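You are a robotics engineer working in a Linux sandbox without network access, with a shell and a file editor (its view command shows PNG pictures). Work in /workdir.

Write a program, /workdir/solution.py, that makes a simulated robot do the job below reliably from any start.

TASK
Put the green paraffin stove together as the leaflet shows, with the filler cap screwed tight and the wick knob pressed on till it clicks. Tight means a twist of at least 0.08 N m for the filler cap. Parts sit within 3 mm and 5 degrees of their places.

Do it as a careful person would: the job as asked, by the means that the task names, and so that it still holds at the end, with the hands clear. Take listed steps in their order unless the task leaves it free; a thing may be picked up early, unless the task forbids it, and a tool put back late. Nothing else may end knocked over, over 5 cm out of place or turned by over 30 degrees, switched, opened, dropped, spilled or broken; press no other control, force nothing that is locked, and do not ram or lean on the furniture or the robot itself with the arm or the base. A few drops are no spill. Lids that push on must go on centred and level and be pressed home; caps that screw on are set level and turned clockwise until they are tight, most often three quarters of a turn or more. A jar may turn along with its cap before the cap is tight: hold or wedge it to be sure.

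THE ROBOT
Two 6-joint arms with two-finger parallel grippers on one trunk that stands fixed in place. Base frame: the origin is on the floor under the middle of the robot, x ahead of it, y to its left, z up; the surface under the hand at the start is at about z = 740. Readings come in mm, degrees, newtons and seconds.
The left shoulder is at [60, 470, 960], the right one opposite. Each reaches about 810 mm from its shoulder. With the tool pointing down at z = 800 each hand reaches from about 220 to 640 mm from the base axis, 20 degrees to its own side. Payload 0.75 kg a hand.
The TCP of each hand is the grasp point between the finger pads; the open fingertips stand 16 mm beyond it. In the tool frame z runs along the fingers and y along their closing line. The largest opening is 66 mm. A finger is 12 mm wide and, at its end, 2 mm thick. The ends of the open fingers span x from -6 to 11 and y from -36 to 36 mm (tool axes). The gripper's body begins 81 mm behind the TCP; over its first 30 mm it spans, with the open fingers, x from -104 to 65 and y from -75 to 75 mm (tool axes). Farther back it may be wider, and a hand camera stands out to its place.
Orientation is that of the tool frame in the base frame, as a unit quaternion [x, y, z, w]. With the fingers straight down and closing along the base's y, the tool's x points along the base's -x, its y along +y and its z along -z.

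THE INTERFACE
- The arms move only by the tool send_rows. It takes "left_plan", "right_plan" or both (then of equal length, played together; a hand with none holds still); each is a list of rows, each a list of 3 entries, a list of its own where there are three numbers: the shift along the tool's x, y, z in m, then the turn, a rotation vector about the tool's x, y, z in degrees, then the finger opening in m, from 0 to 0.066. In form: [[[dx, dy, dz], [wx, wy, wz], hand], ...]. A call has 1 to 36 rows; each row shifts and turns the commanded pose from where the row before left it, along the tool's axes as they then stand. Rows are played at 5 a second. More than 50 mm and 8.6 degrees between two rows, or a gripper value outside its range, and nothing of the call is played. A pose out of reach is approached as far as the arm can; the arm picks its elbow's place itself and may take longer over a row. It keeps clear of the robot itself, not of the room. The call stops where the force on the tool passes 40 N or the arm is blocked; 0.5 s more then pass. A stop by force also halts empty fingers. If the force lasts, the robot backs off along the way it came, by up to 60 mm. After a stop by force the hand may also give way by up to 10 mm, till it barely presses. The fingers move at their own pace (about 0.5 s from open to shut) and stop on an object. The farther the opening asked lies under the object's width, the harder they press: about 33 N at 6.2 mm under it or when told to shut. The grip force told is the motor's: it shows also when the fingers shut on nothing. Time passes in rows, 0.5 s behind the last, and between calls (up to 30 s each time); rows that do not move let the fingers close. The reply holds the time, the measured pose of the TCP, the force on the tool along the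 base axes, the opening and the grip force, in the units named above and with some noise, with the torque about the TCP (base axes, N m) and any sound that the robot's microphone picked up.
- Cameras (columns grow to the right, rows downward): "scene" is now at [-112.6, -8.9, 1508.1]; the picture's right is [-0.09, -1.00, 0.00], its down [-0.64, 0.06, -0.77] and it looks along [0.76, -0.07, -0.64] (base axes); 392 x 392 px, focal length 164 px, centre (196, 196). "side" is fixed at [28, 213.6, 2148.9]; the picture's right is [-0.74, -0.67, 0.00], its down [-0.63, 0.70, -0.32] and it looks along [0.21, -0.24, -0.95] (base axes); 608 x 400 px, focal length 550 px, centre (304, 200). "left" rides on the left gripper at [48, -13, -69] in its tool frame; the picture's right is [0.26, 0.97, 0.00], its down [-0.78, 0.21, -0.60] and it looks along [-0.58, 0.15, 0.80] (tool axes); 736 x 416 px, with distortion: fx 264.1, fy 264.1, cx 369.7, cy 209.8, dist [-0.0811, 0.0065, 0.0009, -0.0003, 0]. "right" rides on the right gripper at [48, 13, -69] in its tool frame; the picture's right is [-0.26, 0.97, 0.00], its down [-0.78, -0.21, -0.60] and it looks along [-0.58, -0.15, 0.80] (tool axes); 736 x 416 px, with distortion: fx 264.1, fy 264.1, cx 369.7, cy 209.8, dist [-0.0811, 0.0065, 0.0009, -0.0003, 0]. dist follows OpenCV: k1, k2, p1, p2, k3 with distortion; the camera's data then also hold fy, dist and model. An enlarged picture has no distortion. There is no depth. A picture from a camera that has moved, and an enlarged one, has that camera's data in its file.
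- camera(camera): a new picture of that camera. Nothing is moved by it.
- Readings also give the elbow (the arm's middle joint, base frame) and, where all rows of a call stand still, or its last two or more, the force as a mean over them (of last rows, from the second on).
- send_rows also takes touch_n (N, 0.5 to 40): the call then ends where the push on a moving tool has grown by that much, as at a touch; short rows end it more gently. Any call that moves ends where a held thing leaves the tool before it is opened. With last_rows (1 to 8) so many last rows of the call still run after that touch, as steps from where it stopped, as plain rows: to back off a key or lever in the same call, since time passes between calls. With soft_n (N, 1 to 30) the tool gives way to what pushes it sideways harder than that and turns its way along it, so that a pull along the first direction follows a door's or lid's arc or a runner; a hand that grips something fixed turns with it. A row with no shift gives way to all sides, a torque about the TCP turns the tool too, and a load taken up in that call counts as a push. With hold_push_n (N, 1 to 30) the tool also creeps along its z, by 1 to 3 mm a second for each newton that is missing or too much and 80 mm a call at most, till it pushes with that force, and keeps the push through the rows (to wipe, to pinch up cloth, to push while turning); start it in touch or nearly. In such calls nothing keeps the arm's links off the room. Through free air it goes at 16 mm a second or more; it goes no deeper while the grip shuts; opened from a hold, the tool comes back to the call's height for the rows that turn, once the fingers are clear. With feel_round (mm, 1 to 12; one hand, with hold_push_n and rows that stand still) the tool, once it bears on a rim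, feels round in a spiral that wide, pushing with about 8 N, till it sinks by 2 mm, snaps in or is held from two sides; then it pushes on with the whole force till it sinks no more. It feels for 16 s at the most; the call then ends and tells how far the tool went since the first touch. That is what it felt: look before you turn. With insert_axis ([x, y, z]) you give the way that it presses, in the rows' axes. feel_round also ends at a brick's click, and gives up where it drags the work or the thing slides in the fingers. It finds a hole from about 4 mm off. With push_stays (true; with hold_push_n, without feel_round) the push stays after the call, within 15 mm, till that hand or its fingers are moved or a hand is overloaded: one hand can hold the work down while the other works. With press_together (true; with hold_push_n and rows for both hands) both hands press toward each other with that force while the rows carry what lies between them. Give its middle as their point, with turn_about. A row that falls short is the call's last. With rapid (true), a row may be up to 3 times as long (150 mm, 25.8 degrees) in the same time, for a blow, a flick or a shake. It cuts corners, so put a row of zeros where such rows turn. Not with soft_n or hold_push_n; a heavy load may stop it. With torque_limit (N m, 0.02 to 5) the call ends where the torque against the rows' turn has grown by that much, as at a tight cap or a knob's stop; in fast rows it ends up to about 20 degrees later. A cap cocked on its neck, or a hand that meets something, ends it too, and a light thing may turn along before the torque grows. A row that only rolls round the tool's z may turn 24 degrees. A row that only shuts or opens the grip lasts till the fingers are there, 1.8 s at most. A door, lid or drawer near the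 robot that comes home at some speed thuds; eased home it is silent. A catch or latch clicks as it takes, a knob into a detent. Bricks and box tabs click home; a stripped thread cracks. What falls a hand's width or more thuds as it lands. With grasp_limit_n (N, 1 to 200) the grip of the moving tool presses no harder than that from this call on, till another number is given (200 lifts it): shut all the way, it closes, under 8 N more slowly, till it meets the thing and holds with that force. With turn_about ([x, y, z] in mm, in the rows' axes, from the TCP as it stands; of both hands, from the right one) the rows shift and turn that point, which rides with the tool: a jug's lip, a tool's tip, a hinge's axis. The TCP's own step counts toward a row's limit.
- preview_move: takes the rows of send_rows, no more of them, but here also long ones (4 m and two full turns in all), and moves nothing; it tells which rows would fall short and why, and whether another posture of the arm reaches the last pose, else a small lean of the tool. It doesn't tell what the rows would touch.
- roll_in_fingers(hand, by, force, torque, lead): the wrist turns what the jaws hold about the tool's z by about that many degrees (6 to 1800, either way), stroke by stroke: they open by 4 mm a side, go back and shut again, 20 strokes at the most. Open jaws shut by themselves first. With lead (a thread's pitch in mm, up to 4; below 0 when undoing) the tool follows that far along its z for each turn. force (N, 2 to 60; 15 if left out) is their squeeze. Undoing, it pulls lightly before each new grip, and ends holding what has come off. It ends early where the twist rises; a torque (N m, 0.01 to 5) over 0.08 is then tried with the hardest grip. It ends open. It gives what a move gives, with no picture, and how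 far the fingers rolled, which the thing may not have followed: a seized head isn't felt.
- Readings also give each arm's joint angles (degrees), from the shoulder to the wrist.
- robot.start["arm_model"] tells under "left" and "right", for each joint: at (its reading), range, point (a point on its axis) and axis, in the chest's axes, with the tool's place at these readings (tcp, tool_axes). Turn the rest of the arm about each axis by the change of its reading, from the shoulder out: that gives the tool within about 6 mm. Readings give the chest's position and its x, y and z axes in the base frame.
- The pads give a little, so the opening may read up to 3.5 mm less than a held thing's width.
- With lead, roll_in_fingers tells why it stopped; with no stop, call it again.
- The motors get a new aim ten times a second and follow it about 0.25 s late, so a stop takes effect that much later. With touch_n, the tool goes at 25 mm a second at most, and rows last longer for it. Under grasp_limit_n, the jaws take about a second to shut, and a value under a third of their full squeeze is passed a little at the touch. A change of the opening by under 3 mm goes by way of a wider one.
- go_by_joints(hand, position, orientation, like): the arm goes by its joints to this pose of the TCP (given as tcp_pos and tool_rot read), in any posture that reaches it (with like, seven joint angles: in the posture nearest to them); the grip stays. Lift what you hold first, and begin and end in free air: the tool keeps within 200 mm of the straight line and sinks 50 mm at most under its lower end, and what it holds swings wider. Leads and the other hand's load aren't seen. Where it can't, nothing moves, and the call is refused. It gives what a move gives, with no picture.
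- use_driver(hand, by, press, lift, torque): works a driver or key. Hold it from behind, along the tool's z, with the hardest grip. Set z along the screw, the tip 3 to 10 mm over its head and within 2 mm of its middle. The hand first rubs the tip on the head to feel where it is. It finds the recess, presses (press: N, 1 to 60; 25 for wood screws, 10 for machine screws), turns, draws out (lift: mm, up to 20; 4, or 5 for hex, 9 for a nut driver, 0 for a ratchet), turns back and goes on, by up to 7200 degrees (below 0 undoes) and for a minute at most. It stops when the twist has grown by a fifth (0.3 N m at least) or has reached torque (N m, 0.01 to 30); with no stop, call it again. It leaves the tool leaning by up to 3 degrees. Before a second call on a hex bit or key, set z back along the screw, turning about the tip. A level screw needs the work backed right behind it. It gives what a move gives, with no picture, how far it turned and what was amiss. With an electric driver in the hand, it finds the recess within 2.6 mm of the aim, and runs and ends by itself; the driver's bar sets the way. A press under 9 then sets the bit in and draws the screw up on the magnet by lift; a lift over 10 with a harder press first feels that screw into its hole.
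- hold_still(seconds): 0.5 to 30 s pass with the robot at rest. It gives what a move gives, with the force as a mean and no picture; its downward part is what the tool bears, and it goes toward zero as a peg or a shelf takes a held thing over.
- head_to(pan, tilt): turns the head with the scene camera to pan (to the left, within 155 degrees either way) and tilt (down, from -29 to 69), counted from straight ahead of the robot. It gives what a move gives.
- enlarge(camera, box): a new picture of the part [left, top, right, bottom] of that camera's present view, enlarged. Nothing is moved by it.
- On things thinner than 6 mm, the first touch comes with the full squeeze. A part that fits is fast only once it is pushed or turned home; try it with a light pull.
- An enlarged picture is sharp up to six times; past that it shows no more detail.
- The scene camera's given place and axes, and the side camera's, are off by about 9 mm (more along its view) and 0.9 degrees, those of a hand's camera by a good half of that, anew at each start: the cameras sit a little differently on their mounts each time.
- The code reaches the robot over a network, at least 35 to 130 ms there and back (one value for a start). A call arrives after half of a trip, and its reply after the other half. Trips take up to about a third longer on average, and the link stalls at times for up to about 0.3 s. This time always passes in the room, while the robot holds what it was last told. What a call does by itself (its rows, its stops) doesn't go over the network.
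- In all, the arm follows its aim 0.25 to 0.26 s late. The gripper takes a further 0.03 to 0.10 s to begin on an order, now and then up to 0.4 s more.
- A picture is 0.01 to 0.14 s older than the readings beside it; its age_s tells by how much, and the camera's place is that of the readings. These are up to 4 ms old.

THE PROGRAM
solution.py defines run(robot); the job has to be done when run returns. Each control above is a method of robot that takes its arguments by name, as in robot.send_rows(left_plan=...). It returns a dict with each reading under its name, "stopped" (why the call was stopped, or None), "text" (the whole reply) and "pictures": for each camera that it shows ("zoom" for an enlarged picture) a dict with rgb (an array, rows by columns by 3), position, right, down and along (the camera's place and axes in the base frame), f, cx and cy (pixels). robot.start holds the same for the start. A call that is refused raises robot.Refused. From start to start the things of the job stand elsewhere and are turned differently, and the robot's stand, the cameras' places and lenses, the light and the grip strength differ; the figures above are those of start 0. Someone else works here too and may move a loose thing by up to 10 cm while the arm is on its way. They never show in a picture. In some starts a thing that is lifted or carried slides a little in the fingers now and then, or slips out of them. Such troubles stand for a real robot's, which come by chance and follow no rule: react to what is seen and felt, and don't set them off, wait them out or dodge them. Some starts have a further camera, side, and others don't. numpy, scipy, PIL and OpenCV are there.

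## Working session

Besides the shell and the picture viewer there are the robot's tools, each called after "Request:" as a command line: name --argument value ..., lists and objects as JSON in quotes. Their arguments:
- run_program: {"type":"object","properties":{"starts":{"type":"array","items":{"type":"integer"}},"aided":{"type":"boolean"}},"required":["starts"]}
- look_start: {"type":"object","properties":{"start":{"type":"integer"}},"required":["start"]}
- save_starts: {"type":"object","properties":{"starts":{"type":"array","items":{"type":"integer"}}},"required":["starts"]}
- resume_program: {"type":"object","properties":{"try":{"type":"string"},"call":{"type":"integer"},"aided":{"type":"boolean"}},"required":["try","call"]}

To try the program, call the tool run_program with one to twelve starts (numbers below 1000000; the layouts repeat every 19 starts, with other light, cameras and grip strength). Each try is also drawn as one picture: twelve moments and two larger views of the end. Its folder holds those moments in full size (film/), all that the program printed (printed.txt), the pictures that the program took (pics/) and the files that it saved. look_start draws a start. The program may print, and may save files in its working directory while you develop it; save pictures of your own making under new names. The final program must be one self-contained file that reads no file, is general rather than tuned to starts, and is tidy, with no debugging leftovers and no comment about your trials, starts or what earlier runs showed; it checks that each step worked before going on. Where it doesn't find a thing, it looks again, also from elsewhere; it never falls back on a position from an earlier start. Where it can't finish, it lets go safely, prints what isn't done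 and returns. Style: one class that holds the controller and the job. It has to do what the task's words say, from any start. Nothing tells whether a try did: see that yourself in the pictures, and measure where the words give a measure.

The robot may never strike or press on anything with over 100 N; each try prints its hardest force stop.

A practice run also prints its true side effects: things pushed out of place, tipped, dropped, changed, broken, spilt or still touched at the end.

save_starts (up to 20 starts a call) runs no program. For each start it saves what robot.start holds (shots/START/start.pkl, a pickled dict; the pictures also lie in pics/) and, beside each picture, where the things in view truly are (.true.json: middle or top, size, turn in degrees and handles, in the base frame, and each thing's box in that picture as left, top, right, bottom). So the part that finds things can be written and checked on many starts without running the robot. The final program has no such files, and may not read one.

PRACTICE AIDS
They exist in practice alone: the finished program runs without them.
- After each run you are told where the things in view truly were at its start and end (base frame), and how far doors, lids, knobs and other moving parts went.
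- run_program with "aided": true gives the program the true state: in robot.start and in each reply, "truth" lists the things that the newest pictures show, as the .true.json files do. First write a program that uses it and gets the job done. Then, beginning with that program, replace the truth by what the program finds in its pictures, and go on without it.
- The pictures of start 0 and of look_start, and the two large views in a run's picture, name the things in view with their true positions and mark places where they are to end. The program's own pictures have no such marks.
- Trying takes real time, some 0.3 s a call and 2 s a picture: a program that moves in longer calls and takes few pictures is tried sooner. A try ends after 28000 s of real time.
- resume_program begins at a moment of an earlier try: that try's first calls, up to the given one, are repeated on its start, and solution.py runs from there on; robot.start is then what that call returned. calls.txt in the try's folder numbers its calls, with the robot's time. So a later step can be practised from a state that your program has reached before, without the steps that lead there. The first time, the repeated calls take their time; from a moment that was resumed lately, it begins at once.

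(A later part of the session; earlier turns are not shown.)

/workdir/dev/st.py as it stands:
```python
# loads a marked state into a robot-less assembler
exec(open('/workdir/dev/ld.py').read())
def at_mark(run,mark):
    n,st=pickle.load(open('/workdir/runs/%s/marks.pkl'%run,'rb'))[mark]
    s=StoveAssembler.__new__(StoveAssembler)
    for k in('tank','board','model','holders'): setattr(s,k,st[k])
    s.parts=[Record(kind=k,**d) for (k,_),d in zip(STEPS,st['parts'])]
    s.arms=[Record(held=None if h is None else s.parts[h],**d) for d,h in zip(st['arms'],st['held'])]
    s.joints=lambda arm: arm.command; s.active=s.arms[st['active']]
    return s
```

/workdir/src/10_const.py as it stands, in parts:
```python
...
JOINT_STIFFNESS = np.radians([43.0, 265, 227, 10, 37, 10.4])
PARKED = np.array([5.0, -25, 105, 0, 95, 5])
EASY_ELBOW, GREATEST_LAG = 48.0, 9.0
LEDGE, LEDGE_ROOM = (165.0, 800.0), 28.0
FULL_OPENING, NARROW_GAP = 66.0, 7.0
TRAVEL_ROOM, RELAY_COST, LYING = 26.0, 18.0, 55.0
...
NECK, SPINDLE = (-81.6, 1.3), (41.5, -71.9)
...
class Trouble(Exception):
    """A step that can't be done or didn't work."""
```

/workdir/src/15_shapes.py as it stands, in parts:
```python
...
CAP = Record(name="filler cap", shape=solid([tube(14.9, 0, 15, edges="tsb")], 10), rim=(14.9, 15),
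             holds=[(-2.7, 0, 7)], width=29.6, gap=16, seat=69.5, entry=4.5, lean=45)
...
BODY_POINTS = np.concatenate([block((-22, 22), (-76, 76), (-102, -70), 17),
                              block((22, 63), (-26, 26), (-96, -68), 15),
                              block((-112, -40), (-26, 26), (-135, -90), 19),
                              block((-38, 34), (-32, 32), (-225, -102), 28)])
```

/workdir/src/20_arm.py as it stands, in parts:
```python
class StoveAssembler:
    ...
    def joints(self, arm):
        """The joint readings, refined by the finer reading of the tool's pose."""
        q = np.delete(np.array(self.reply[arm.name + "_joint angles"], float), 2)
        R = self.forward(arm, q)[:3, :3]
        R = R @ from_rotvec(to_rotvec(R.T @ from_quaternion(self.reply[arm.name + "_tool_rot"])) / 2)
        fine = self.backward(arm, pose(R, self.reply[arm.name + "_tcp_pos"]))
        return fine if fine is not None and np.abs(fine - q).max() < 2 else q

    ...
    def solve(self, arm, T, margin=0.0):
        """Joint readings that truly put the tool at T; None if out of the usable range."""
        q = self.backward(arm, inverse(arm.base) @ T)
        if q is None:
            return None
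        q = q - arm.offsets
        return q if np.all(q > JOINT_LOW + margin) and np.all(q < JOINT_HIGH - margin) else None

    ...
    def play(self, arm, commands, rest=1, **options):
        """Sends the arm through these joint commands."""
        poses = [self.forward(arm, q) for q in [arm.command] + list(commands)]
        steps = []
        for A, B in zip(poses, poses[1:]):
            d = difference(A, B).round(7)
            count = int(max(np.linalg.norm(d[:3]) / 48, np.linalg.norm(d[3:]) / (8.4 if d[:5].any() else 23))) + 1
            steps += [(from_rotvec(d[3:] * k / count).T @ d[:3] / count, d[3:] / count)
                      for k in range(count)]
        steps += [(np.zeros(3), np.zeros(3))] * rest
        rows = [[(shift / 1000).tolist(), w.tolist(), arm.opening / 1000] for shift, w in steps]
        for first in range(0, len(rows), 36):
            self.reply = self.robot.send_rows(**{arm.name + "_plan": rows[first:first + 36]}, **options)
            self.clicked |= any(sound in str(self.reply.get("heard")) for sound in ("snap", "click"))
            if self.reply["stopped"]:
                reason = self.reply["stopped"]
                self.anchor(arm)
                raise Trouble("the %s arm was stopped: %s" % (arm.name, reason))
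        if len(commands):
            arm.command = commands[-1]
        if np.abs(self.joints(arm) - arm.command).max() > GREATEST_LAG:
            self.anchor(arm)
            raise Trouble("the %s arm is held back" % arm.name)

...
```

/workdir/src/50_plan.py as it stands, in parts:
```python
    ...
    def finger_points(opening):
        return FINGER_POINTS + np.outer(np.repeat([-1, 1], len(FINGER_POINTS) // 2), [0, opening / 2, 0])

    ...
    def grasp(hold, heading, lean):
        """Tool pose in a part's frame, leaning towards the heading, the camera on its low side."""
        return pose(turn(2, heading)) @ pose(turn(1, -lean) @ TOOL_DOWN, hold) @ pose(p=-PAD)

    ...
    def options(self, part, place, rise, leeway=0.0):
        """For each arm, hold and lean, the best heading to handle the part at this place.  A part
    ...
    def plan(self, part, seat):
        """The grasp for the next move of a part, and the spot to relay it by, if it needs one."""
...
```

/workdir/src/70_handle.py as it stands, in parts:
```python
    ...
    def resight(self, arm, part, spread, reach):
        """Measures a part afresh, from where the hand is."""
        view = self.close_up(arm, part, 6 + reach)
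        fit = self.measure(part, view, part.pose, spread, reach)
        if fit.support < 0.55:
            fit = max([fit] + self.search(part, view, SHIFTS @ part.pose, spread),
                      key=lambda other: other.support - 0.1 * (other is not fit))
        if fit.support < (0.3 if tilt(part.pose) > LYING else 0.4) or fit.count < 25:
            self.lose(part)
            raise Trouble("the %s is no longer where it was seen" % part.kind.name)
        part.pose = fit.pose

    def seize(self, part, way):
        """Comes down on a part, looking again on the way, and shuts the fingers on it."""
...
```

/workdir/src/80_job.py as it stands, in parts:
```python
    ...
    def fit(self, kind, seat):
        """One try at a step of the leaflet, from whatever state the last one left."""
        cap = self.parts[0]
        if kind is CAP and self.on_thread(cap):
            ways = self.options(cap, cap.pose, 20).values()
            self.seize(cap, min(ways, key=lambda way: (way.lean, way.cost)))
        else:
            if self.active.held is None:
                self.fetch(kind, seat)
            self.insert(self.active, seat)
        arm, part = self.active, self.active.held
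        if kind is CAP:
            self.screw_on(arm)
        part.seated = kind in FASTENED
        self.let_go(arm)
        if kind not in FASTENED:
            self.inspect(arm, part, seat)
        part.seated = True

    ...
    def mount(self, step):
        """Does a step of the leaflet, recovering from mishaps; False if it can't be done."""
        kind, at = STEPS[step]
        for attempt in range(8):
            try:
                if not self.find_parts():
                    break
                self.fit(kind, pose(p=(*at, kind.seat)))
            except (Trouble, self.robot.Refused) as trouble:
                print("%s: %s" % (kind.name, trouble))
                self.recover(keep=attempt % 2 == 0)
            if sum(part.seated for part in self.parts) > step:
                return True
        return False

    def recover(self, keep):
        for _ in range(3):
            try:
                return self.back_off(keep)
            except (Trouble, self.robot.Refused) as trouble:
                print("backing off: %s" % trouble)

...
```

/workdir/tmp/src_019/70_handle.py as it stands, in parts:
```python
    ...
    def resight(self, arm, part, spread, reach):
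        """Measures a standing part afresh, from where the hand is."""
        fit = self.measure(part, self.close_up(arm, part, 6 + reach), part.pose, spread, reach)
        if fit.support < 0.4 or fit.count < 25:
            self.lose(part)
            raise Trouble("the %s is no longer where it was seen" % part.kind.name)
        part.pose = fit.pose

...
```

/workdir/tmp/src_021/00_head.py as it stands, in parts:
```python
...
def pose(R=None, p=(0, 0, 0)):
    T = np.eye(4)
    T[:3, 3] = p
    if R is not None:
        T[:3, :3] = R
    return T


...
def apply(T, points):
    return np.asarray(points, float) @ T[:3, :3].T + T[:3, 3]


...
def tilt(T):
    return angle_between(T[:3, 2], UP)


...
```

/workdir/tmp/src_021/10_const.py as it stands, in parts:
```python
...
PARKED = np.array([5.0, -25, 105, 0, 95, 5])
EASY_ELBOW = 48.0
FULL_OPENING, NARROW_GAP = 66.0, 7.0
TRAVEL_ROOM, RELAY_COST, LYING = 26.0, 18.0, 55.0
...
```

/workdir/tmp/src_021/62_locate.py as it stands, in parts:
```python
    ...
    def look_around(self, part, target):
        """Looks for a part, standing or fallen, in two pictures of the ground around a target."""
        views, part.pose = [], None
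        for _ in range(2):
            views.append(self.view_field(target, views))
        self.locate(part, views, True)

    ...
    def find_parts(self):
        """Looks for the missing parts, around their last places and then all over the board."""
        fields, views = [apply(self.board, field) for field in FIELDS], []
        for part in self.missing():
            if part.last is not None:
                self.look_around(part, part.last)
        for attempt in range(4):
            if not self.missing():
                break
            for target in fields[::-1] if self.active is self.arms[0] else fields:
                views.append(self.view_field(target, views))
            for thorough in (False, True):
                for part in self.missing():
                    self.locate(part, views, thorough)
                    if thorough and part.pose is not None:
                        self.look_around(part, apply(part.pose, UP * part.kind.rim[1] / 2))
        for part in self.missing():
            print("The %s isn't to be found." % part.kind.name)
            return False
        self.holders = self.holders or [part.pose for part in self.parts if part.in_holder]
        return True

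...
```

```bash
cd /workdir && cat > tmp/t.py <<'EOF'
exec(open('dev/st.py').read())
import time
s=at_mark('021_start18','survey'); s.failed_grasps=[]; cap=s.parts[0]; print(cap.pose[:3,3],cap.pose[:3,2],s.tank[:3,3])
seat=s.tank@pose(p=(*NECK,CAP.seat))
for k in range(3):
    t0=time.time(); p=s.plan(cap,seat); w=p.way; T=cap.pose@s.grasp(w.hold,w.heading,w.lean)
    print(p.cost,w.arm.name,w.hold,w.lean,w.heading,'tool z',T[:3,2],'y',T[:3,1],'q',s.solve(w.arm,T,-6),None if p.spot is None else p.spot[:3,3],'%.0fs'%(time.time()-t0))
    b=apply(T,BODY_POINTS); print('  ledge',np.hypot(*np.maximum(b[:,::2]-LEDGE,0).T).min(),'tips z',apply(T,s.finger_points(40))[:,2].min())
    s.failed_grasps.append(T)
EOF
python3 tmp/t.py; grep -n "18\b" /dev/null; ls runs/021_start18 | head -20
```

```text
[321.75 -82.21 747.08] [-0.52 -0.01  0.86] [478.39 -30.32 752.  ]
25.137449864034124 right [-2.7  0.   7. ] 0 126.6779492759627 tool z [ 0.52  0.01 -0.86] y [-0.01  1.    0.  ] q [ 69.42  35.76 105.23 -51.42  38.83 108.28] None 1s
  ledge 44.69768501347182 tips z 747.0159883584217
30.015533858983176 right [-2.7  0.   7. ] 0 138.6779492759627 tool z [ 0.52  0.01 -0.86] y [-0.19  0.98 -0.11] q [ 69.43  35.77 105.21 -51.41  38.84  96.28] None 2s
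  ledge 40.927979506709036 tips z 744.7298848816766
35.526935316948034 right [-2.7  0.   7. ] 0 102.6779492759627 tool z [ 0.52  0.01 -0.86] y [0.34 0.92 0.21] q [ 69.42  35.75 105.26 -51.44  38.82 132.3 ] None 2s
  ledge 39.978644107964364 tips z 742.7259214121171
calls.txt
dump.pkl
film
film.png
log.txt
marks.pkl
o0081_CAP.jpg
o0100_CAP.jpg
o0123_CAP.jpg
o0143_CAP.jpg
o0165_CAP.jpg
o0184_CAP.jpg
o0207_CAP.jpg
o0227_CAP.jpg
o0250_CAP.jpg
o0269_CAP.jpg
o0292_CAP.jpg
o0311_CAP.jpg
o0334_CAP.jpg
o0353_CAP.jpg
```

```bash
cd /workdir && for r in 0 3 9 12; do grep -v "step miss" runs/021_start$r/log.txt | sed -n '/DROPPED \(nar\|wid\|wick\)/,/MOUNTED/p' | grep "DROPPED\|PICK\|fit [NWK]\|TROUBLE\|LOCATE" | cut -c1-140; done | head -70
```

```text
[29 49] DROPPED narrow sleeve 80 10 over [330.99 181.17 751.7 ]
[40 64] LOCATE narrow sleeve True 2 [373.57 166.62 772.84] [-0.94  0.33  0.  ] 0.49+0.68 0.49+0.67 0.39+0.41 0.39+0.37
[40 64] PICK narrow sleeve left [ 0.  0. 66.] 55 0.0003472492272240046 at [373.57 166.62 772.84] tilt 90 cost 20
[42 88] fit NARROW pic 42 sup 0.87/163 d [ 0.4  0.3 -0.8 -0.   0.2  0. ] tilt 90.1
[51 95] fit NARROW pic 51 sup 0.83/106 d [-0.3 -0.1  0.1 -0.1  0.   0. ] tilt 90.2
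[60 103] TROUBLE the narrow sleeve isn't in the fingers
[72 123] LOCATE narrow sleeve True 2 [373.56 166.73 771.86] [-0.94  0.33  0.02] 0.52+0.60 0.52+0.59 0.29+0.24 0.29+0.20
[72 123] PICK narrow sleeve left [ 0.  0. 66.] 55 0.002060199586218182 at [373.56 166.73 771.86] tilt 89 cost 20
[74 146] fit NARROW pic 74 sup 0.83/163 d [ 0.2  0.2 -0.7  0.   0.7 -0. ] tilt 89.9
[91 160] fit NARROW pic 91 sup 0.81/162 d [-0.2 -0.1  0.1 -0.1  0.1  0. ] tilt 89.9
[100 167] TROUBLE the narrow sleeve isn't in the fingers
[112 188] LOCATE narrow sleeve True 2 [373.78 166.74 772.15] [-0.94  0.33  0.01] 0.52+0.69 0.52+0.71 0.28+0.28 0.28+0.24
[112 188] PICK narrow sleeve left [ 0.  0. 66.] 55 -0.02344180774063397 at [373.78 166.74 772.15] tilt 89 cost 20
[114 212] fit NARROW pic 114 sup 0.88/163 d [ 0.3  0.1 -0.3  0.2  0.5  0. ] tilt 89.9
[123 220] fit NARROW pic 123 sup 0.84/104 d [-0.1  0.1 -0.1 -0.   0.   0. ] tilt 89.9
[132 227] TROUBLE the narrow sleeve isn't in the fingers
[144 248] LOCATE narrow sleeve True 2 [373.75 166.93 772.02] [-0.94  0.33  0.02] 0.52+0.60 0.52+0.60 0.29+0.23 0.29+0.18
[144 248] PICK narrow sleeve left [ 0.  0. 66.] 55 0.0031058505353040366 at [373.75 166.93 772.02] tilt 89 cost 20
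[146 272] fit NARROW pic 146 sup 0.85/162 d [0.8 0.2 0.1 0.  0.6 0. ] tilt 89.8
[155 280] fit NARROW pic 155 sup 0.85/162 d [-0.9  0.1 -0.5  0.2 -0.   0. ] tilt 89.7
[164 288] TROUBLE the narrow sleeve isn't in the fingers
[175 307] LOCATE narrow sleeve True 2 [300.08 192.68 772.9 ] [ 0.94 -0.33  0.  ] 0.53+0.58 0.53+0.59 0.28+0.18 0.30+0.17
[175 307] PICK narrow sleeve left [ 0.  0. 66.] 55 -0.00029140671651580727 at [300.08 192.68 772.9 ] tilt 90 cost 10
[177 332] fit NARROW pic 177 sup 0.82/162 d [ 0.2 -0.2  0.4 -0.1  0.1  0. ] tilt 90.1
[186 341] fit NARROW pic 186 sup 0.84/79 d [ 0.3 -0.4  0.3  0.4  0.   0. ] tilt 90.1
[219 374] fit NARROW pic 219 sup 0.94/103 d [-0.9  0.4 -0.1 -0.3 -0.1 -0. ] tilt 0.1
[23 44] DROPPED wide sleeve 80 8 over [341.27 256.48 751.5 ]
[34 60] LOCATE wide sleeve True 2 [379.06 239.93 782.16] [-0.94  0.34 -0.01] 0.46+0.62 0.46+0.62 0.34+0.35 0.46+0.18
[34 60] PICK wide sleeve left [ 0.  0. 63.] -90 180.00015234957468 at [379.06 239.93 782.16] tilt 90 cost 4
[36 82] fit WIDE pic 36 sup 0.75/175 d [ 0.1  0.4  0.2 -0.  -0.2 -0. ] tilt 90.2
[46 93] fit WIDE pic 46 sup 0.75/171 d [ 0.1 -0.2 -0.   0.  -0.2  0. ] tilt 90.0
[68 124] PICK wide sleeve left [ 0.  0. 63.] 45 0.02750305186759076 at [297.65 299.34 781.11] tilt 90 cost 14
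[70 137] fit WIDE pic 70 sup 0.73/174 d [ 0.5 -4.7  0.3 -0.2  0.3 -0. ] tilt 90.0
[81 148] fit WIDE pic 81 sup 0.84/157 d [-0.1 -0.  -0.  -0.  -0.  -0. ] tilt 90.0
[114 186] fit WIDE pic 114 sup 0.96/101 d [-1.4 -0.  -1.1  0.3 -0.3 -0. ] tilt 0.1
[24 44] DROPPED wick knob 85 12 over [389.64  86.39 751.06]
[35 62] LOCATE wick knob True 2 [396.76  88.09 762.58] [-0.95 -0.32  0.02] 0.77+0.65 0.77+0.59 0.45+0.53 0.45+0.42
[35 62] PICK wick knob left [ 0.  0. 10.] -45 179.97509129207194 at [396.76  88.09 762.58] tilt 89 cost 18
[38 97] fit KNOB pic 38 sup 0.53/73 d [-0.3 -0.4  0.4 -0.9 -0.  -0. ] tilt 88.8
[45 104] fit KNOB pic 45 sup 0.60/71 d [ 0.2  0.2  0.1 -0.3 -0.1 -0. ] tilt 88.7
[110 186] DROPPED narrow sleeve 85 6 over [389.64  86.39 751.06]
[120 203] LOCATE narrow sleeve True 2 [424.55  89.98 770.68] [-0.94 -0.35  0.02] 0.51+0.57 0.51+0.62
[120 203] PICK narrow sleeve left [ 0.  0. 66.] -45 180.00914286934233 at [424.55  89.98 770.68] tilt 89 cost 18
[122 229] fit NARROW pic 122 sup 0.80/161 d [ 0.3 -0.  -0.3 -0.6  1.1  0. ] tilt 89.9
[131 238] fit NARROW pic 131 sup 0.90/155 d [-0.1  0.3 -0.2 -0.1  0.2  0. ] tilt 90.1
[159 272] fit NARROW pic 159 sup 0.95/141 d [-2.4  0.4 -1.   0.   0.1  0. ] tilt 1.5
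[21 38] DROPPED wide sleeve 80 6 over [402.2  313.09 751.91]
[31 54] LOCATE wide sleeve True 2 [374.41 322.28 781.86] [ 0.94 -0.33  0.01] 0.55+0.72 0.55+0.78 0.55+0.18 0.55+0.17
[31 54] PICK wide sleeve left [ 0.  0. 63.] 50 0.00257236477780315 at [374.41 322.28 781.86] tilt 89 cost 10
[33 76] fit WIDE pic 33 sup 0.82/175 d [ 0.5  0.1  0.4  0.3  0.4 -0. ] tilt 89.9
[43 86] fit WIDE pic 43 sup 0.90/158 d [-0.2  0.   0.1 -0.   0.  -0. ] tilt 89.9
[80 127] fit WIDE pic 80 sup 0.97/121 d [-0.2 -0.1  0.4 -0.1  0.2 -0. ] tilt 0.1
```

```bash
cd /workdir && python3 - <<'EOF'
def sub(f,a,b,n=1):
    s=open('src/'+f).read(); assert s.count(a)>=1,(f,a); open('src/'+f,'w').write(s.replace(a,b,n))
sub('10_const.py',"EASY_ELBOW, GREATEST_LAG = 48.0, 9.0\n","EASY_ELBOW = 48.0\n")
sub('10_const.py',"PARKED = ","GREATEST_LAG = np.array([9.0, 9, 9, 20, 15, 20])\nPARKED = ")
sub('20_arm.py',"if np.abs(self.joints(arm) - arm.command).max() > GREATEST_LAG:","if np.any(np.abs(self.joints(arm) - arm.command) > GREATEST_LAG):")
sub('70_handle.py',"if fit.support < (0.3 if tilt(part.pose) > LYING else 0.4) or fit.count < 25:","if fit.support < 0.4 or fit.count < 25:")
sub('62_locate.py','''            if part.last is not None:
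                self.look_around(part, part.last)
''','''            last, part.last = part.last, None
            if last is not None:
                self.look_around(part, last)
''')
sub('80_job.py','''            ways = self.options(cap, cap.pose, 20).values()
            self.seize(cap, min(ways, key=lambda way: (way.lean, way.cost)))
''','''            ways = self.options(cap, cap.pose, 20).values()
            if not ways:
                raise Trouble("no arm can get at the filler cap on its neck")
            self.seize(cap, min(ways, key=lambda way: (way.lean, way.cost)))
''')
sub('80_job.py','''            if sum(part.seated for part in self.parts) > step:
                return True
        return False
''','''            if sum(part.seated for part in self.parts) > step:
                return True
        if self.active.held is not None:
            self.recover(keep=False)
        return False
''')
EOF
cat dev/pre.py; dev/mk.sh tmp/presets.py dev/e7.py; cp -r src tmp/src_022; python3 dev/mock.py 9 | cut -c1-250
```

```text
# collects calibrated states of earlier runs, keyed by the start's tcp readings, into tmp/presets.py
import pickle,glob,base64,zlib,re
out={}
for f in sorted(glob.glob('/workdir/runs/0[1-9]*/marks.pkl')):
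    m=pickle.load(open(f,'rb')); n=int(re.search(r'start(\d+)',f)[1])
    st=(m.get('survey') or m.get('cal') or (0,None))[1]
    if st is None or 'model' not in st or len(st['model'])!=40: continue
    if n in out and 'survey' not in m: continue
    key=tuple(round(v,1) for a in('left','right') for v in st['pictures'][a]['position'])
    out[n]=dict(key=key,rough_tank=st['rough_tank'],model=st['model'],parts=[dict(pose=p['pose']) for p in st['parts']]); print(n,f,key,sum(p['pose'] is not None for p in st['parts']))
open('/workdir/tmp/presets.py','w').write("import zlib\nPRESETS=pickle.loads(zlib.decompress(base64.b64decode(%r)))\n"%base64.b64encode(zlib.compress(pickle.dumps(out))))
9 [475. 270.] 554s 391calls 88pics cpu12 cap:l15/11* cap:l0/3(e109) knob:l0/3(e63) narr:l10/4(e94) wide:l0/3(e83) spre:l10/7(e91) shie:l30/8(e115) post:l15/5(e77) post:l20/7(e114) post:l30/7(e111) supp:l0/3(e89)
```

Request:
run_program --starts '[56,43,44,45,52,51,42,48]' --aided true

```text
start 56: the program ran to its end; ended at 914 s after 648 calls; force stops 0; side effects: none; picture: runs/022_start56/film.png
truly, at the start (base frame, mm): narrow burner sleeve middle [326.0, -16.0, 791.0], turned -10.0 degrees; wide burner sleeve middle [343.0, 237.0, 789.0], turned 110.0 degrees; flame spreader middle [356.0, -214.0, 764.0], turned -35.0 degrees; heat shield middle [570.0, -206.0, 791.0], turned 81.0 degrees; stove post middle [380.0, -345.0, 808.0], turned -90.0 degrees; stove post middle [435.0, -345.0, 808.0], turned -90.0 degrees; stove post middle [490.0, -345.0, 808.0], turned -90.0 degrees; pot support middle [552.0, 272.0, 763.0], turned 139.0 degrees; filler cap middle [314.0, -83.0, 754.0], turned 152.0 degrees; wick knob middle [485.0, -189.0, 761.0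], turned -116.0 degrees; stove tank middle [475.0, -30.0, 796.0], turned -90.0 degrees; stove work board middle [495.0, -30.0, 756.0], turned -90.0 degrees
truly, at the end (base frame, mm): narrow burner sleeve middle [474.0, -31.0, 865.0], turned -28.0 degrees; wide burner sleeve middle [475.0, -32.0, 863.0], turned -45.0 degrees; flame spreader middle [474.0, -31.0, 908.0], turned -47.0 degrees; heat shield middle [474.0, -31.0, 857.0], turned 100.0 degrees; stove post middle [439.0, -94.0, 868.0], turned -66.0 degrees; stove post middle [438.0, 31.0, 868.0], turned -38.0 degrees; stove post middle [546.0, -31.0, 868.0], turned 81.0 degrees; pot support middle [475.0, -32.0, 923.0], turned 31.0 degrees; filler cap middle [392.0, -32.0, 823.0], turned 6.0 degrees; wick knob middle [516.0, -103.0, 828.0], turned -85.0 degrees

start 43: the program ran to its end; ended at 1163 s after 808 calls; force stops 0; side effects: none; picture: runs/022_start43/film.png
truly, at the start (base frame, mm): narrow burner sleeve middle [359.0, 275.0, 791.0], turned -94.0 degrees; wide burner sleeve middle [295.0, 418.0, 789.0], turned 6.0 degrees; flame spreader middle [301.0, -126.0, 764.0], turned 153.0 degrees; heat shield middle [571.0, -147.0, 791.0], turned 169.0 degrees; stove post middle [330.0, -195.0, 808.0], turned -90.0 degrees; stove post middle [385.0, -195.0, 808.0], turned -90.0 degrees; stove post middle [440.0, -195.0, 808.0], turned -90.0 degrees; pot support middle [450.0, 440.0, 763.0], turned 171.0 degrees; filler cap middle [577.0, 73.0, 759.0], turned -4.0 degrees; wick knob middle [286.0, 129.0, 761.0], turned 19.0 degrees; stove tank middle [425.0, 120.0, 796.0], turned -90.0 degrees; stove work board middle [445.0, 120.0, 756.0], turned -90.0 degrees
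truly, at the end (base frame, mm): narrow burner sleeve middle [423.0, 121.0, 865.0], turned -101.0 degrees; wide burner sleeve middle [424.0, 120.0, 863.0], turned -25.0 degrees; flame spreader middle [423.0, 121.0, 908.0], turned -178.0 degrees; heat shield middle [423.0, 121.0, 857.0], turned -147.0 degrees; stove post middle [389.0, 184.0, 868.0], turned -67.0 degrees; stove post middle [386.0, 59.0, 868.0], turned -83.0 degrees; stove post middle [495.0, 119.0, 868.0], turned -20.0 degrees; pot support middle [424.0, 120.0, 923.0], turned 149.0 degrees; filler cap middle [342.0, 123.0, 823.0], turned -64.0 degrees; wick knob middle [463.0, 48.0, 829.0], turned -31.0 degrees
filler cap: the filler cap is no longer where it was seen

start 44: the program ran to its end; ended at 1050 s after 745 calls; force stops 0; side effects: none; picture: runs/022_start44/film.png
truly, at the start (base frame, mm): narrow burner sleeve middle [285.0, 190.0, 791.0], turned 35.0 degrees; wide burner sleeve middle [297.0, 333.0, 789.0], turned -170.0 degrees; flame spreader middle [534.0, -281.0, 764.0], turned -120.0 degrees; heat shield middle [525.0, -185.0, 791.0], turned -90.0 degrees; stove post middle [330.0, -295.0, 808.0], turned -90.0 degrees; stove post middle [385.0, -295.0, 808.0], turned -90.0 degrees; stove post middle [440.0, -295.0, 808.0], turned -90.0 degrees; pot support middle [529.0, 326.0, 763.0], turned 172.0 degrees; filler cap middle [277.0, 13.0, 759.0], turned 131.0 degrees; wick knob middle [582.0, 10.0, 761.0], turned 70.0 degrees; stove tank middle [425.0, 20.0, 796.0], turned -90.0 degrees; stove work board middle [445.0, 20.0, 756.0], turned -90.0 degrees
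truly, at the end (base frame, mm): narrow burner sleeve middle [424.0, 20.0, 865.0], turned 32.0 degrees; wide burner sleeve middle [424.0, 20.0, 863.0], turned -149.0 degrees; flame spreader middle [424.0, 20.0, 908.0], turned 147.0 degrees; heat shield middle [425.0, 21.0, 857.0], turned -72.0 degrees; stove post middle [386.0, -41.0, 868.0], turned -77.0 degrees; stove post middle [390.0, 83.0, 868.0], turned 88.0 degrees; stove post middle [496.0, 17.0, 868.0], turned 79.0 degrees; pot support middle [423.0, 19.0, 923.0], turned 148.0 degrees; filler cap middle [342.0, 23.0, 823.0], turned -129.0 degrees; wick knob middle [463.0, -53.0, 828.0], turned -22.0 degrees
wide sleeve: the left arm was stopped: stopped in row 19 (left hand): the held thing left the tool; the commanded pose is now the measured one
post: the post doesn't sit right
post: the post is no longer where it was seen

start 45: the program ran to its end; ended at 1252 s after 885 calls; force stops 0; side effects: none; picture: runs/022_start45/film.png
truly, at the start (base frame, mm): narrow burner sleeve middle [677.0, 289.0, 791.0], turned 17.0 degrees; wide burner sleeve middle [405.0, 430.0, 789.0], turned 18.0 degrees; flame spreader middle [552.0, -67.0, 764.0], turned -98.0 degrees; heat shield middle [666.0, -33.0, 791.0], turned 109.0 degrees; stove post middle [430.0, -145.0, 808.0], turned -90.0 degrees; stove post middle [485.0, -145.0, 808.0], turned -90.0 degrees; stove post middle [540.0, -145.0, 808.0], turned -90.0 degrees; pot support middle [562.0, 469.0, 763.0], turned 166.0 degrees; filler cap middle [388.0, -26.0, 759.0], turned -122.0 degrees; wick knob middle [647.0, -135.0, 761.0], turned 178.0 degrees; stove tank middle [525.0, 170.0, 796.0], turned -90.0 degrees; stove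 work board middle [545.0, 170.0, 756.0], turned -90.0 degrees
truly, at the end (base frame, mm): narrow burner sleeve middle [525.0, 170.0, 865.0], turned -1.0 degrees; wide burner sleeve middle [523.0, 170.0, 863.0], turned -19.0 degrees; flame spreader middle [525.0, 170.0, 908.0], turned -87.0 degrees; heat shield middle [524.0, 170.0, 857.0], turned 63.0 degrees; stove post middle [596.0, 169.0, 868.0], turned -37.0 degrees; stove post middle [489.0, 233.0, 868.0], turned -55.0 degrees; stove post middle [487.0, 108.0, 868.0], turned -61.0 degrees; pot support middle [525.0, 170.0, 923.0], turned 149.0 degrees; filler cap middle [442.0, 171.0, 823.0], turned -159.0 degrees; wick knob middle [564.0, 98.0, 828.0], turned -171.0 degrees

start 52: the program ran to its end; ended at 1162 s after 801 calls; force stops 0; side effects: none; picture: runs/022_start52/film.png
truly, at the start (base frame, mm): narrow burner sleeve middle [572.0, 66.0, 791.0], turned 67.0 degrees; wide burner sleeve middle [355.0, 418.0, 789.0], turned 35.0 degrees; flame spreader middle [531.0, -91.0, 764.0], turned 157.0 degrees; heat shield middle [551.0, -195.0, 791.0], turned 103.0 degrees; stove post middle [330.0, -195.0, 808.0], turned -90.0 degrees; stove post middle [385.0, -195.0, 808.0], turned -90.0 degrees; stove post middle [440.0, -195.0, 808.0], turned -90.0 degrees; pot support middle [510.0, 347.0, 763.0], turned 2.0 degrees; filler cap middle [306.0, -89.0, 759.0], turned -80.0 degrees; wick knob middle [595.0, -48.0, 761.0], turned 51.0 degrees; stove tank middle [425.0, 120.0, 796.0], turned -90.0 degrees; stove work board middle [445.0, 120.0, 756.0], turned -90.0 degrees
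truly, at the end (base frame, mm): narrow burner sleeve middle [424.0, 119.0, 865.0], turned 58.0 degrees; wide burner sleeve middle [424.0, 119.0, 863.0], turned 3.0 degrees; flame spreader middle [424.0, 119.0, 908.0], turned -151.0 degrees; heat shield middle [425.0, 119.0, 857.0], turned 102.0 degrees; stove post middle [497.0, 116.0, 868.0], turned -43.0 degrees; stove post middle [392.0, 182.0, 869.0], turned -49.0 degrees; stove post middle [386.0, 58.0, 868.0], turned -47.0 degrees; pot support middle [424.0, 119.0, 924.0], turned 27.0 degrees; filler cap middle [343.0, 122.0, 823.0], turned -106.0 degrees; wick knob middle [463.0, 45.0, 829.0], turned 63.0 degrees
narrow sleeve: the left arm was stopped: stopped in row 9 (left hand): the held thing left the tool; the commanded pose is now the measured one

start 51: the program ran to its end; ended at 1139 s after 801 calls; force stops 0; side effects: none; picture: runs/022_start51/film.png
truly, at the start (base frame, mm): narrow burner sleeve middle [643.0, 220.0, 791.0], turned 52.0 degrees; wide burner sleeve middle [350.0, 337.0, 789.0], turned 69.0 degrees; flame spreader middle [621.0, -143.0, 764.0], turned 176.0 degrees; heat shield middle [557.0, -31.0, 791.0], turned -11.0 degrees; stove post middle [380.0, -145.0, 808.0], turned -90.0 degrees; stove post middle [435.0, -145.0, 808.0], turned -90.0 degrees; stove post middle [490.0, -145.0, 808.0], turned -90.0 degrees; pot support middle [540.0, 518.0, 763.0], turned 147.0 degrees; filler cap middle [371.0, -184.0, 759.0], turned -31.0 degrees; wick knob middle [570.0, -186.0, 761.0], turned 1.0 degrees; stove tank middle [475.0, 170.0, 796.0], turned -90.0 degrees; stove work board middle [495.0, 170.0, 756.0], turned -90.0 degrees
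truly, at the end (base frame, mm): narrow burner sleeve middle [475.0, 170.0, 865.0], turned 45.0 degrees; wide burner sleeve middle [474.0, 170.0, 863.0], turned 62.0 degrees; flame spreader middle [475.0, 170.0, 908.0], turned -124.0 degrees; heat shield middle [475.0, 170.0, 857.0], turned -30.0 degrees; stove post middle [546.0, 168.0, 868.0], turned -57.0 degrees; stove post middle [437.0, 109.0, 868.0], turned 43.0 degrees; stove post middle [440.0, 234.0, 868.0], turned -56.0 degrees; pot support middle [473.0, 171.0, 924.0], turned 149.0 degrees; filler cap middle [392.0, 173.0, 823.0], turned -165.0 degrees; wick knob middle [514.0, 97.0, 828.0], turned 34.0 degrees
wick knob: the fingers don't get to the wick knob

start 42: the program ran to its end; ended at 1146 s after 822 calls; force stops 0; side effects: none; picture: runs/022_start42/film.png
truly, at the start (base frame, mm): narrow burner sleeve middle [310.0, 309.0, 791.0], turned -84.0 degrees; wide burner sleeve middle [332.0, 471.0, 789.0], turned -19.0 degrees; flame spreader middle [293.0, -131.0, 764.0], turned -77.0 degrees; heat shield middle [410.0, -83.0, 791.0], turned 142.0 degrees; stove post middle [330.0, -195.0, 808.0], turned -90.0 degrees; stove post middle [385.0, -195.0, 808.0], turned -90.0 degrees; stove post middle [440.0, -195.0, 808.0], turned -90.0 degrees; pot support middle [494.0, 411.0, 763.0], turned -180.0 degrees; filler cap middle [610.0, -119.0, 759.0], turned -108.0 degrees; wick knob middle [295.0, -195.0, 761.0], turned -81.0 degrees; stove tank middle [425.0, 120.0, 796.0], turned -90.0 degrees; stove work board middle [445.0, 120.0, 756.0], turned -90.0 degrees; stove leaflet middle [742.0, 151.0, 873.0], turned -92.0 degrees
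truly, at the end (base frame, mm): narrow burner sleeve middle [424.0, 120.0, 865.0], turned -92.0 degrees; wide burner sleeve middle [425.0, 119.0, 863.0], turned -63.0 degrees; flame spreader middle [424.0, 120.0, 908.0], turned -61.0 degrees; heat shield middle [425.0, 119.0, 857.0], turned 158.0 degrees; stove post middle [390.0, 183.0, 868.0], turned -67.0 degrees; stove post middle [387.0, 58.0, 868.0], turned 21.0 degrees; stove post middle [496.0, 118.0, 868.0], turned -11.0 degrees; pot support middle [424.0, 119.0, 923.0], turned 149.0 degrees; filler cap middle [342.0, 121.0, 823.0], turned -1.0 degrees; wick knob middle [464.0, 46.0, 828.0], turned -28.0 degrees
post: the post doesn't sit right

start 48: the program ran to its end; ended at 1005 s after 753 calls; force stops 0; side effects: none; picture: runs/022_start48/film.png
truly, at the start (base frame, mm): narrow burner sleeve middle [410.0, 200.0, 791.0], turned 145.0 degrees; wide burner sleeve middle [435.0, 324.0, 789.0], turned 170.0 degrees; flame spreader middle [445.0, -229.0, 764.0], turned -158.0 degrees; heat shield middle [658.0, -284.0, 791.0], turned -122.0 degrees; stove post middle [430.0, -295.0, 808.0], turned -90.0 degrees; stove post middle [485.0, -295.0, 808.0], turned -90.0 degrees; stove post middle [540.0, -295.0, 808.0], turned -90.0 degrees; pot support middle [594.0, 339.0, 763.0], turned -16.0 degrees; filler cap middle [634.0, -137.0, 759.0], turned 124.0 degrees; wick knob middle [379.0, 2.0, 761.0], turned -84.0 degrees; stove tank middle [525.0, 20.0, 796.0], turned -90.0 degrees; stove work board middle [545.0, 20.0, 756.0], turned -90.0 degrees
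truly, at the end (base frame, mm): narrow burner sleeve middle [526.0, 19.0, 865.0], turned 111.0 degrees; wide burner sleeve middle [525.0, 20.0, 863.0], turned 11.0 degrees; flame spreader middle [525.0, 19.0, 908.0], turned 1.0 degrees; heat shield middle [526.0, 20.0, 857.0], turned -97.0 degrees; stove post middle [597.0, 15.0, 869.0], turned 51.0 degrees; stove post middle [486.0, -41.0, 868.0], turned -65.0 degrees; stove post middle [492.0, 83.0, 868.0], turned -52.0 degrees; pot support middle [524.0, 18.0, 924.0], turned -94.0 degrees; filler cap middle [443.0, 24.0, 823.0], turned 156.0 degrees; wick knob middle [562.0, -55.0, 828.0], turned -68.0 degrees
pot support: the left arm was stopped: stopped in row 11 (left hand): the held thing left the tool; the commanded pose is now the measured one
```

```bash
cd /workdir; for r in runs/022*; do echo -n "${r#runs/}: "; grep -v "step miss" $r/log.txt | awk '/PICK/{printf " %s:", substr($4,1,4)} /ENTER False/{printf "e"} /HOME False/{printf "h"} /HOME True/{printf "+"} /HOME True clicked True/{printf "c"} /TROUBLE/{printf "!"} /RELAY/{printf "r"} END{print ""}';  grep -v "step miss" $r/log.txt | awk '/ roll /{ if($4!="1") {if($4>0) t+=$4; if(n){printf "p%.2f ",m/4; n=0;m=0}} else {n++; if(n>1)m+=$8; if(n==1) printf "[%d]",t; if(n==5){printf "p%.2f ",m/4; n=0;m=0}}} /SAID.*stopped/{printf "STOP%d ",t} /STROKE True/{printf "TRUE"} /MOUNTED 0/{print ""; exit}' | cut -c1-300; done; grep -h "INSPECT" runs/022*/log.txt | awk '{$1="";$2="";print}' | tr -d '[]' | awk '{n=NF; d=sqrt($(n-4)^2+$(n-3)^2+$(n-2)^2); if(d>1.9||$n>2) print}'
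```

```text
022_start42:  fill:r fill:+ wick:+c narr:+ wide:+ flam:+ heat:+ post:r post:+ post:r post:+ post:+! post:+ pot:+
[379]p0.06 [816]p0.08 [974]p0.08 [1086]p0.19 [1086]p0.19 [1086]p0.20 TRUE
022_start43:  fill:! fill:r fill:+ wick:+ narr:+ wide:+ flam:+ heat:r heat:+ post:r post:+ post:r post:+ post:+ pot:+
[766]p0.07 [1090]p0.20 [1090]p0.15 [1090]p0.08 STOP1090 [1090]p0.19 TRUE
022_start44:  fill:+ wick:+c narr:+ wide:! wide:+ flam:+ heat:+ post:+ post:+! post:! post:+ post:+ pot:+
[768]p0.06 [1093]p0.26 [1093]p0.17 [1093]p0.16 TRUE
022_start45:  fill:r fill:+ wick:r wick:+c narr:+ wide:+ flam:r flam:+ heat:r heat:+ post:r post:+ post:r post:+ post:r post:+ pot:+
[324]p0.04 [436]p0.04 [604]p0.11 [756]p0.07 [812]p0.09 STOP1021 [1021]p0.13 TRUE
022_start48:  fill:r fill:+ wick:+c narr:+ wide:+ flam:+ heat:+ post:+ post:r post:+ post:+ pot:! pot:+
STOP1039 [1039]p0.16 TRUE
022_start51:  fill:r fill:+ wick:r wick:! wick:+c narr:+ wide:+ flam:r flam:+ heat:+ post:+ post:r post:+ post:+ pot:+
[224]p0.08 [431]p0.03 [487]p0.04 [751]p0.05 [919]p0.00 STOP1015 [1015]p0.22 TRUE
022_start52:  fill:r fill:+ wick:+c narr:! narr:+ wide:+ flam:r flam:+ heat:r heat:+ post:r post:+ post:r post:+ post:+ pot:+
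[823]p0.05 STOP1093 [1093]p0.18 TRUE
022_start56:  fill:+ wick:+c narr:+ wide:+ flam:+ heat:+ post:+ post:+ post:+ pot:+
STOP1037 [1037]p0.22 TRUE
  INSPECT post 1.63 1.76 6.72 tilt 3.0
  INSPECT post 1.72 0.04 1.9  tilt 1.9
  INSPECT post 2.48 2.98 7.11 tilt 4.8
  INSPECT heat shield -1.8 -0.12 0.62 tilt 1.7
```

View /workdir/runs/022_start44/film.png

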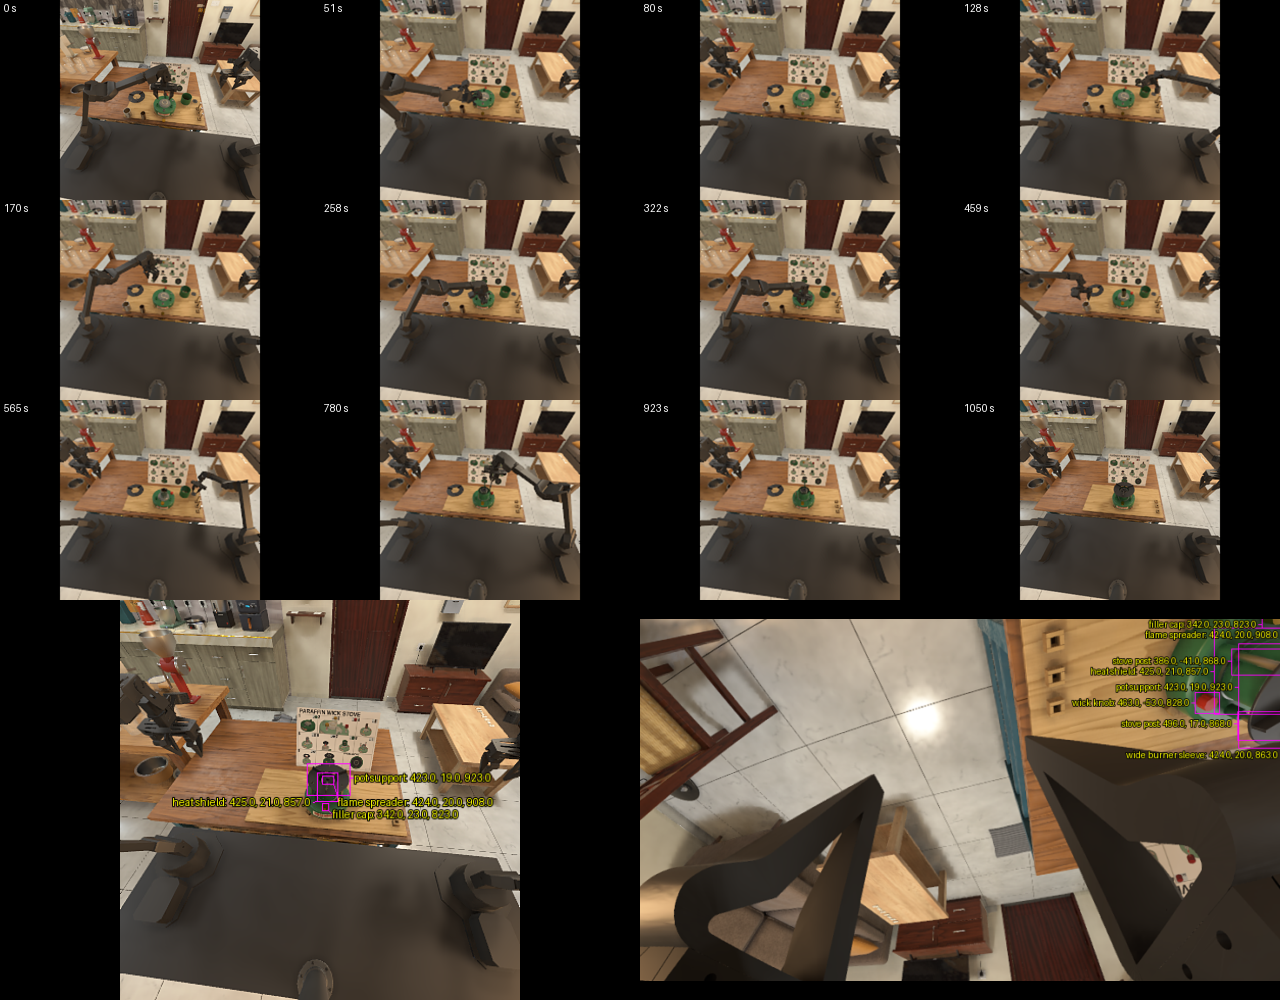

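```bash
cd /workdir && grep -v "step miss" runs/022_start43/log.txt | sed -n '/MARK part1/,/MARK part2/p' | cut -c1-170; echo; grep "SAID" runs/022_start43/log.txt | cut -c1-170 | head
```

```text
[251 455] MARK part1 real 1071
[251 455] PICK wick knob left [ 0.  0. 10.] 5 0.0 at [280.63 131.87 752.26] tilt 0 cost 7
[253 458] fit KNOB pic 253 sup 0.57/72 d [-0.3 -0.7  0.5  0.1 -0.1 -0. ] tilt 0.1
[260 467] fit KNOB pic 260 sup 0.65/72 d [-0.1  0.6  0.1  0.  -0.1 -0. ] tilt 0.2
[266 472] held KNOB pic 266 sup 0.50/62 d [-0.2 -0.4 -0.2 -0.  -0.3 -0. ] tilt 0.6
[266 472] picked width 23.0 32.9 grip [ 3.52 -0.36 23.89]
[266 472] MARK held1 real 1106
[268 480] held KNOB pic 268 sup 0.48/62 d [-0.  -0.  -0.1  0.1 -0.  -0. ] tilt 0.3
[269 480] fit TANK pic 269 sup 0.85/211 d [-1.5  0.2 -0.3  0.   0.1 -1.3] tilt 0.1
[281 492] ENTER True [-0.41 -0.2   9.43] tilt 0.1
[282 493] SINK from [-0.41 -0.2   9.43] to [-0.19  0.02  9.32] F [-3.2, 3.0, 2.0]
[283 493] held KNOB pic 283 sup 0.54/63 d [-0.1 -0.   0.1 -0.1 -0.   0. ] tilt 0.1
[284 496]   bear 3.5 foot [ 39.85 -71.18  73.22] F [4.9, -6.6, 4.0]
[285 496] held KNOB pic 285 sup 0.51/62 d [ 0.   0.  -0.   0.   0.1  0. ] tilt 0.2
[286 498]   bear 3.5 foot [ 39.63 -71.12  72.61] F [3.2, -3.4, 4.6]
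[287 498] held KNOB pic 287 sup 0.50/62 d [ 0.  -0.  -0.  -0.  -0.1 -0. ] tilt 0.2
[288 501]   bear 3.5 foot [ 39.35 -70.93  70.7 ] F [-2.1, 1.0, 4.1]
[289 501] held KNOB pic 289 sup 0.51/62 d [-0. -0.  0. -0. -0. -0.] tilt 0.2
[290 504]   bear 3.5 foot [ 39.46 -70.67  68.14] F [3.2, -4.1, 6.3]
[291 504] held KNOB pic 291 sup 0.48/62 d [ 0.  -0.   0.  -0.  -0.8 -0. ] tilt 0.3
[291 504] HOME True clicked False [-1.16  1.04  2.21]
[298 513] MOUNTED 1 True
[298 513] MARK part2 real 1217

[237] SAID send_rows ['stopped in row 3 (left hand): the torque grew by the amount asked; the commanded pose is now the measured one']
```

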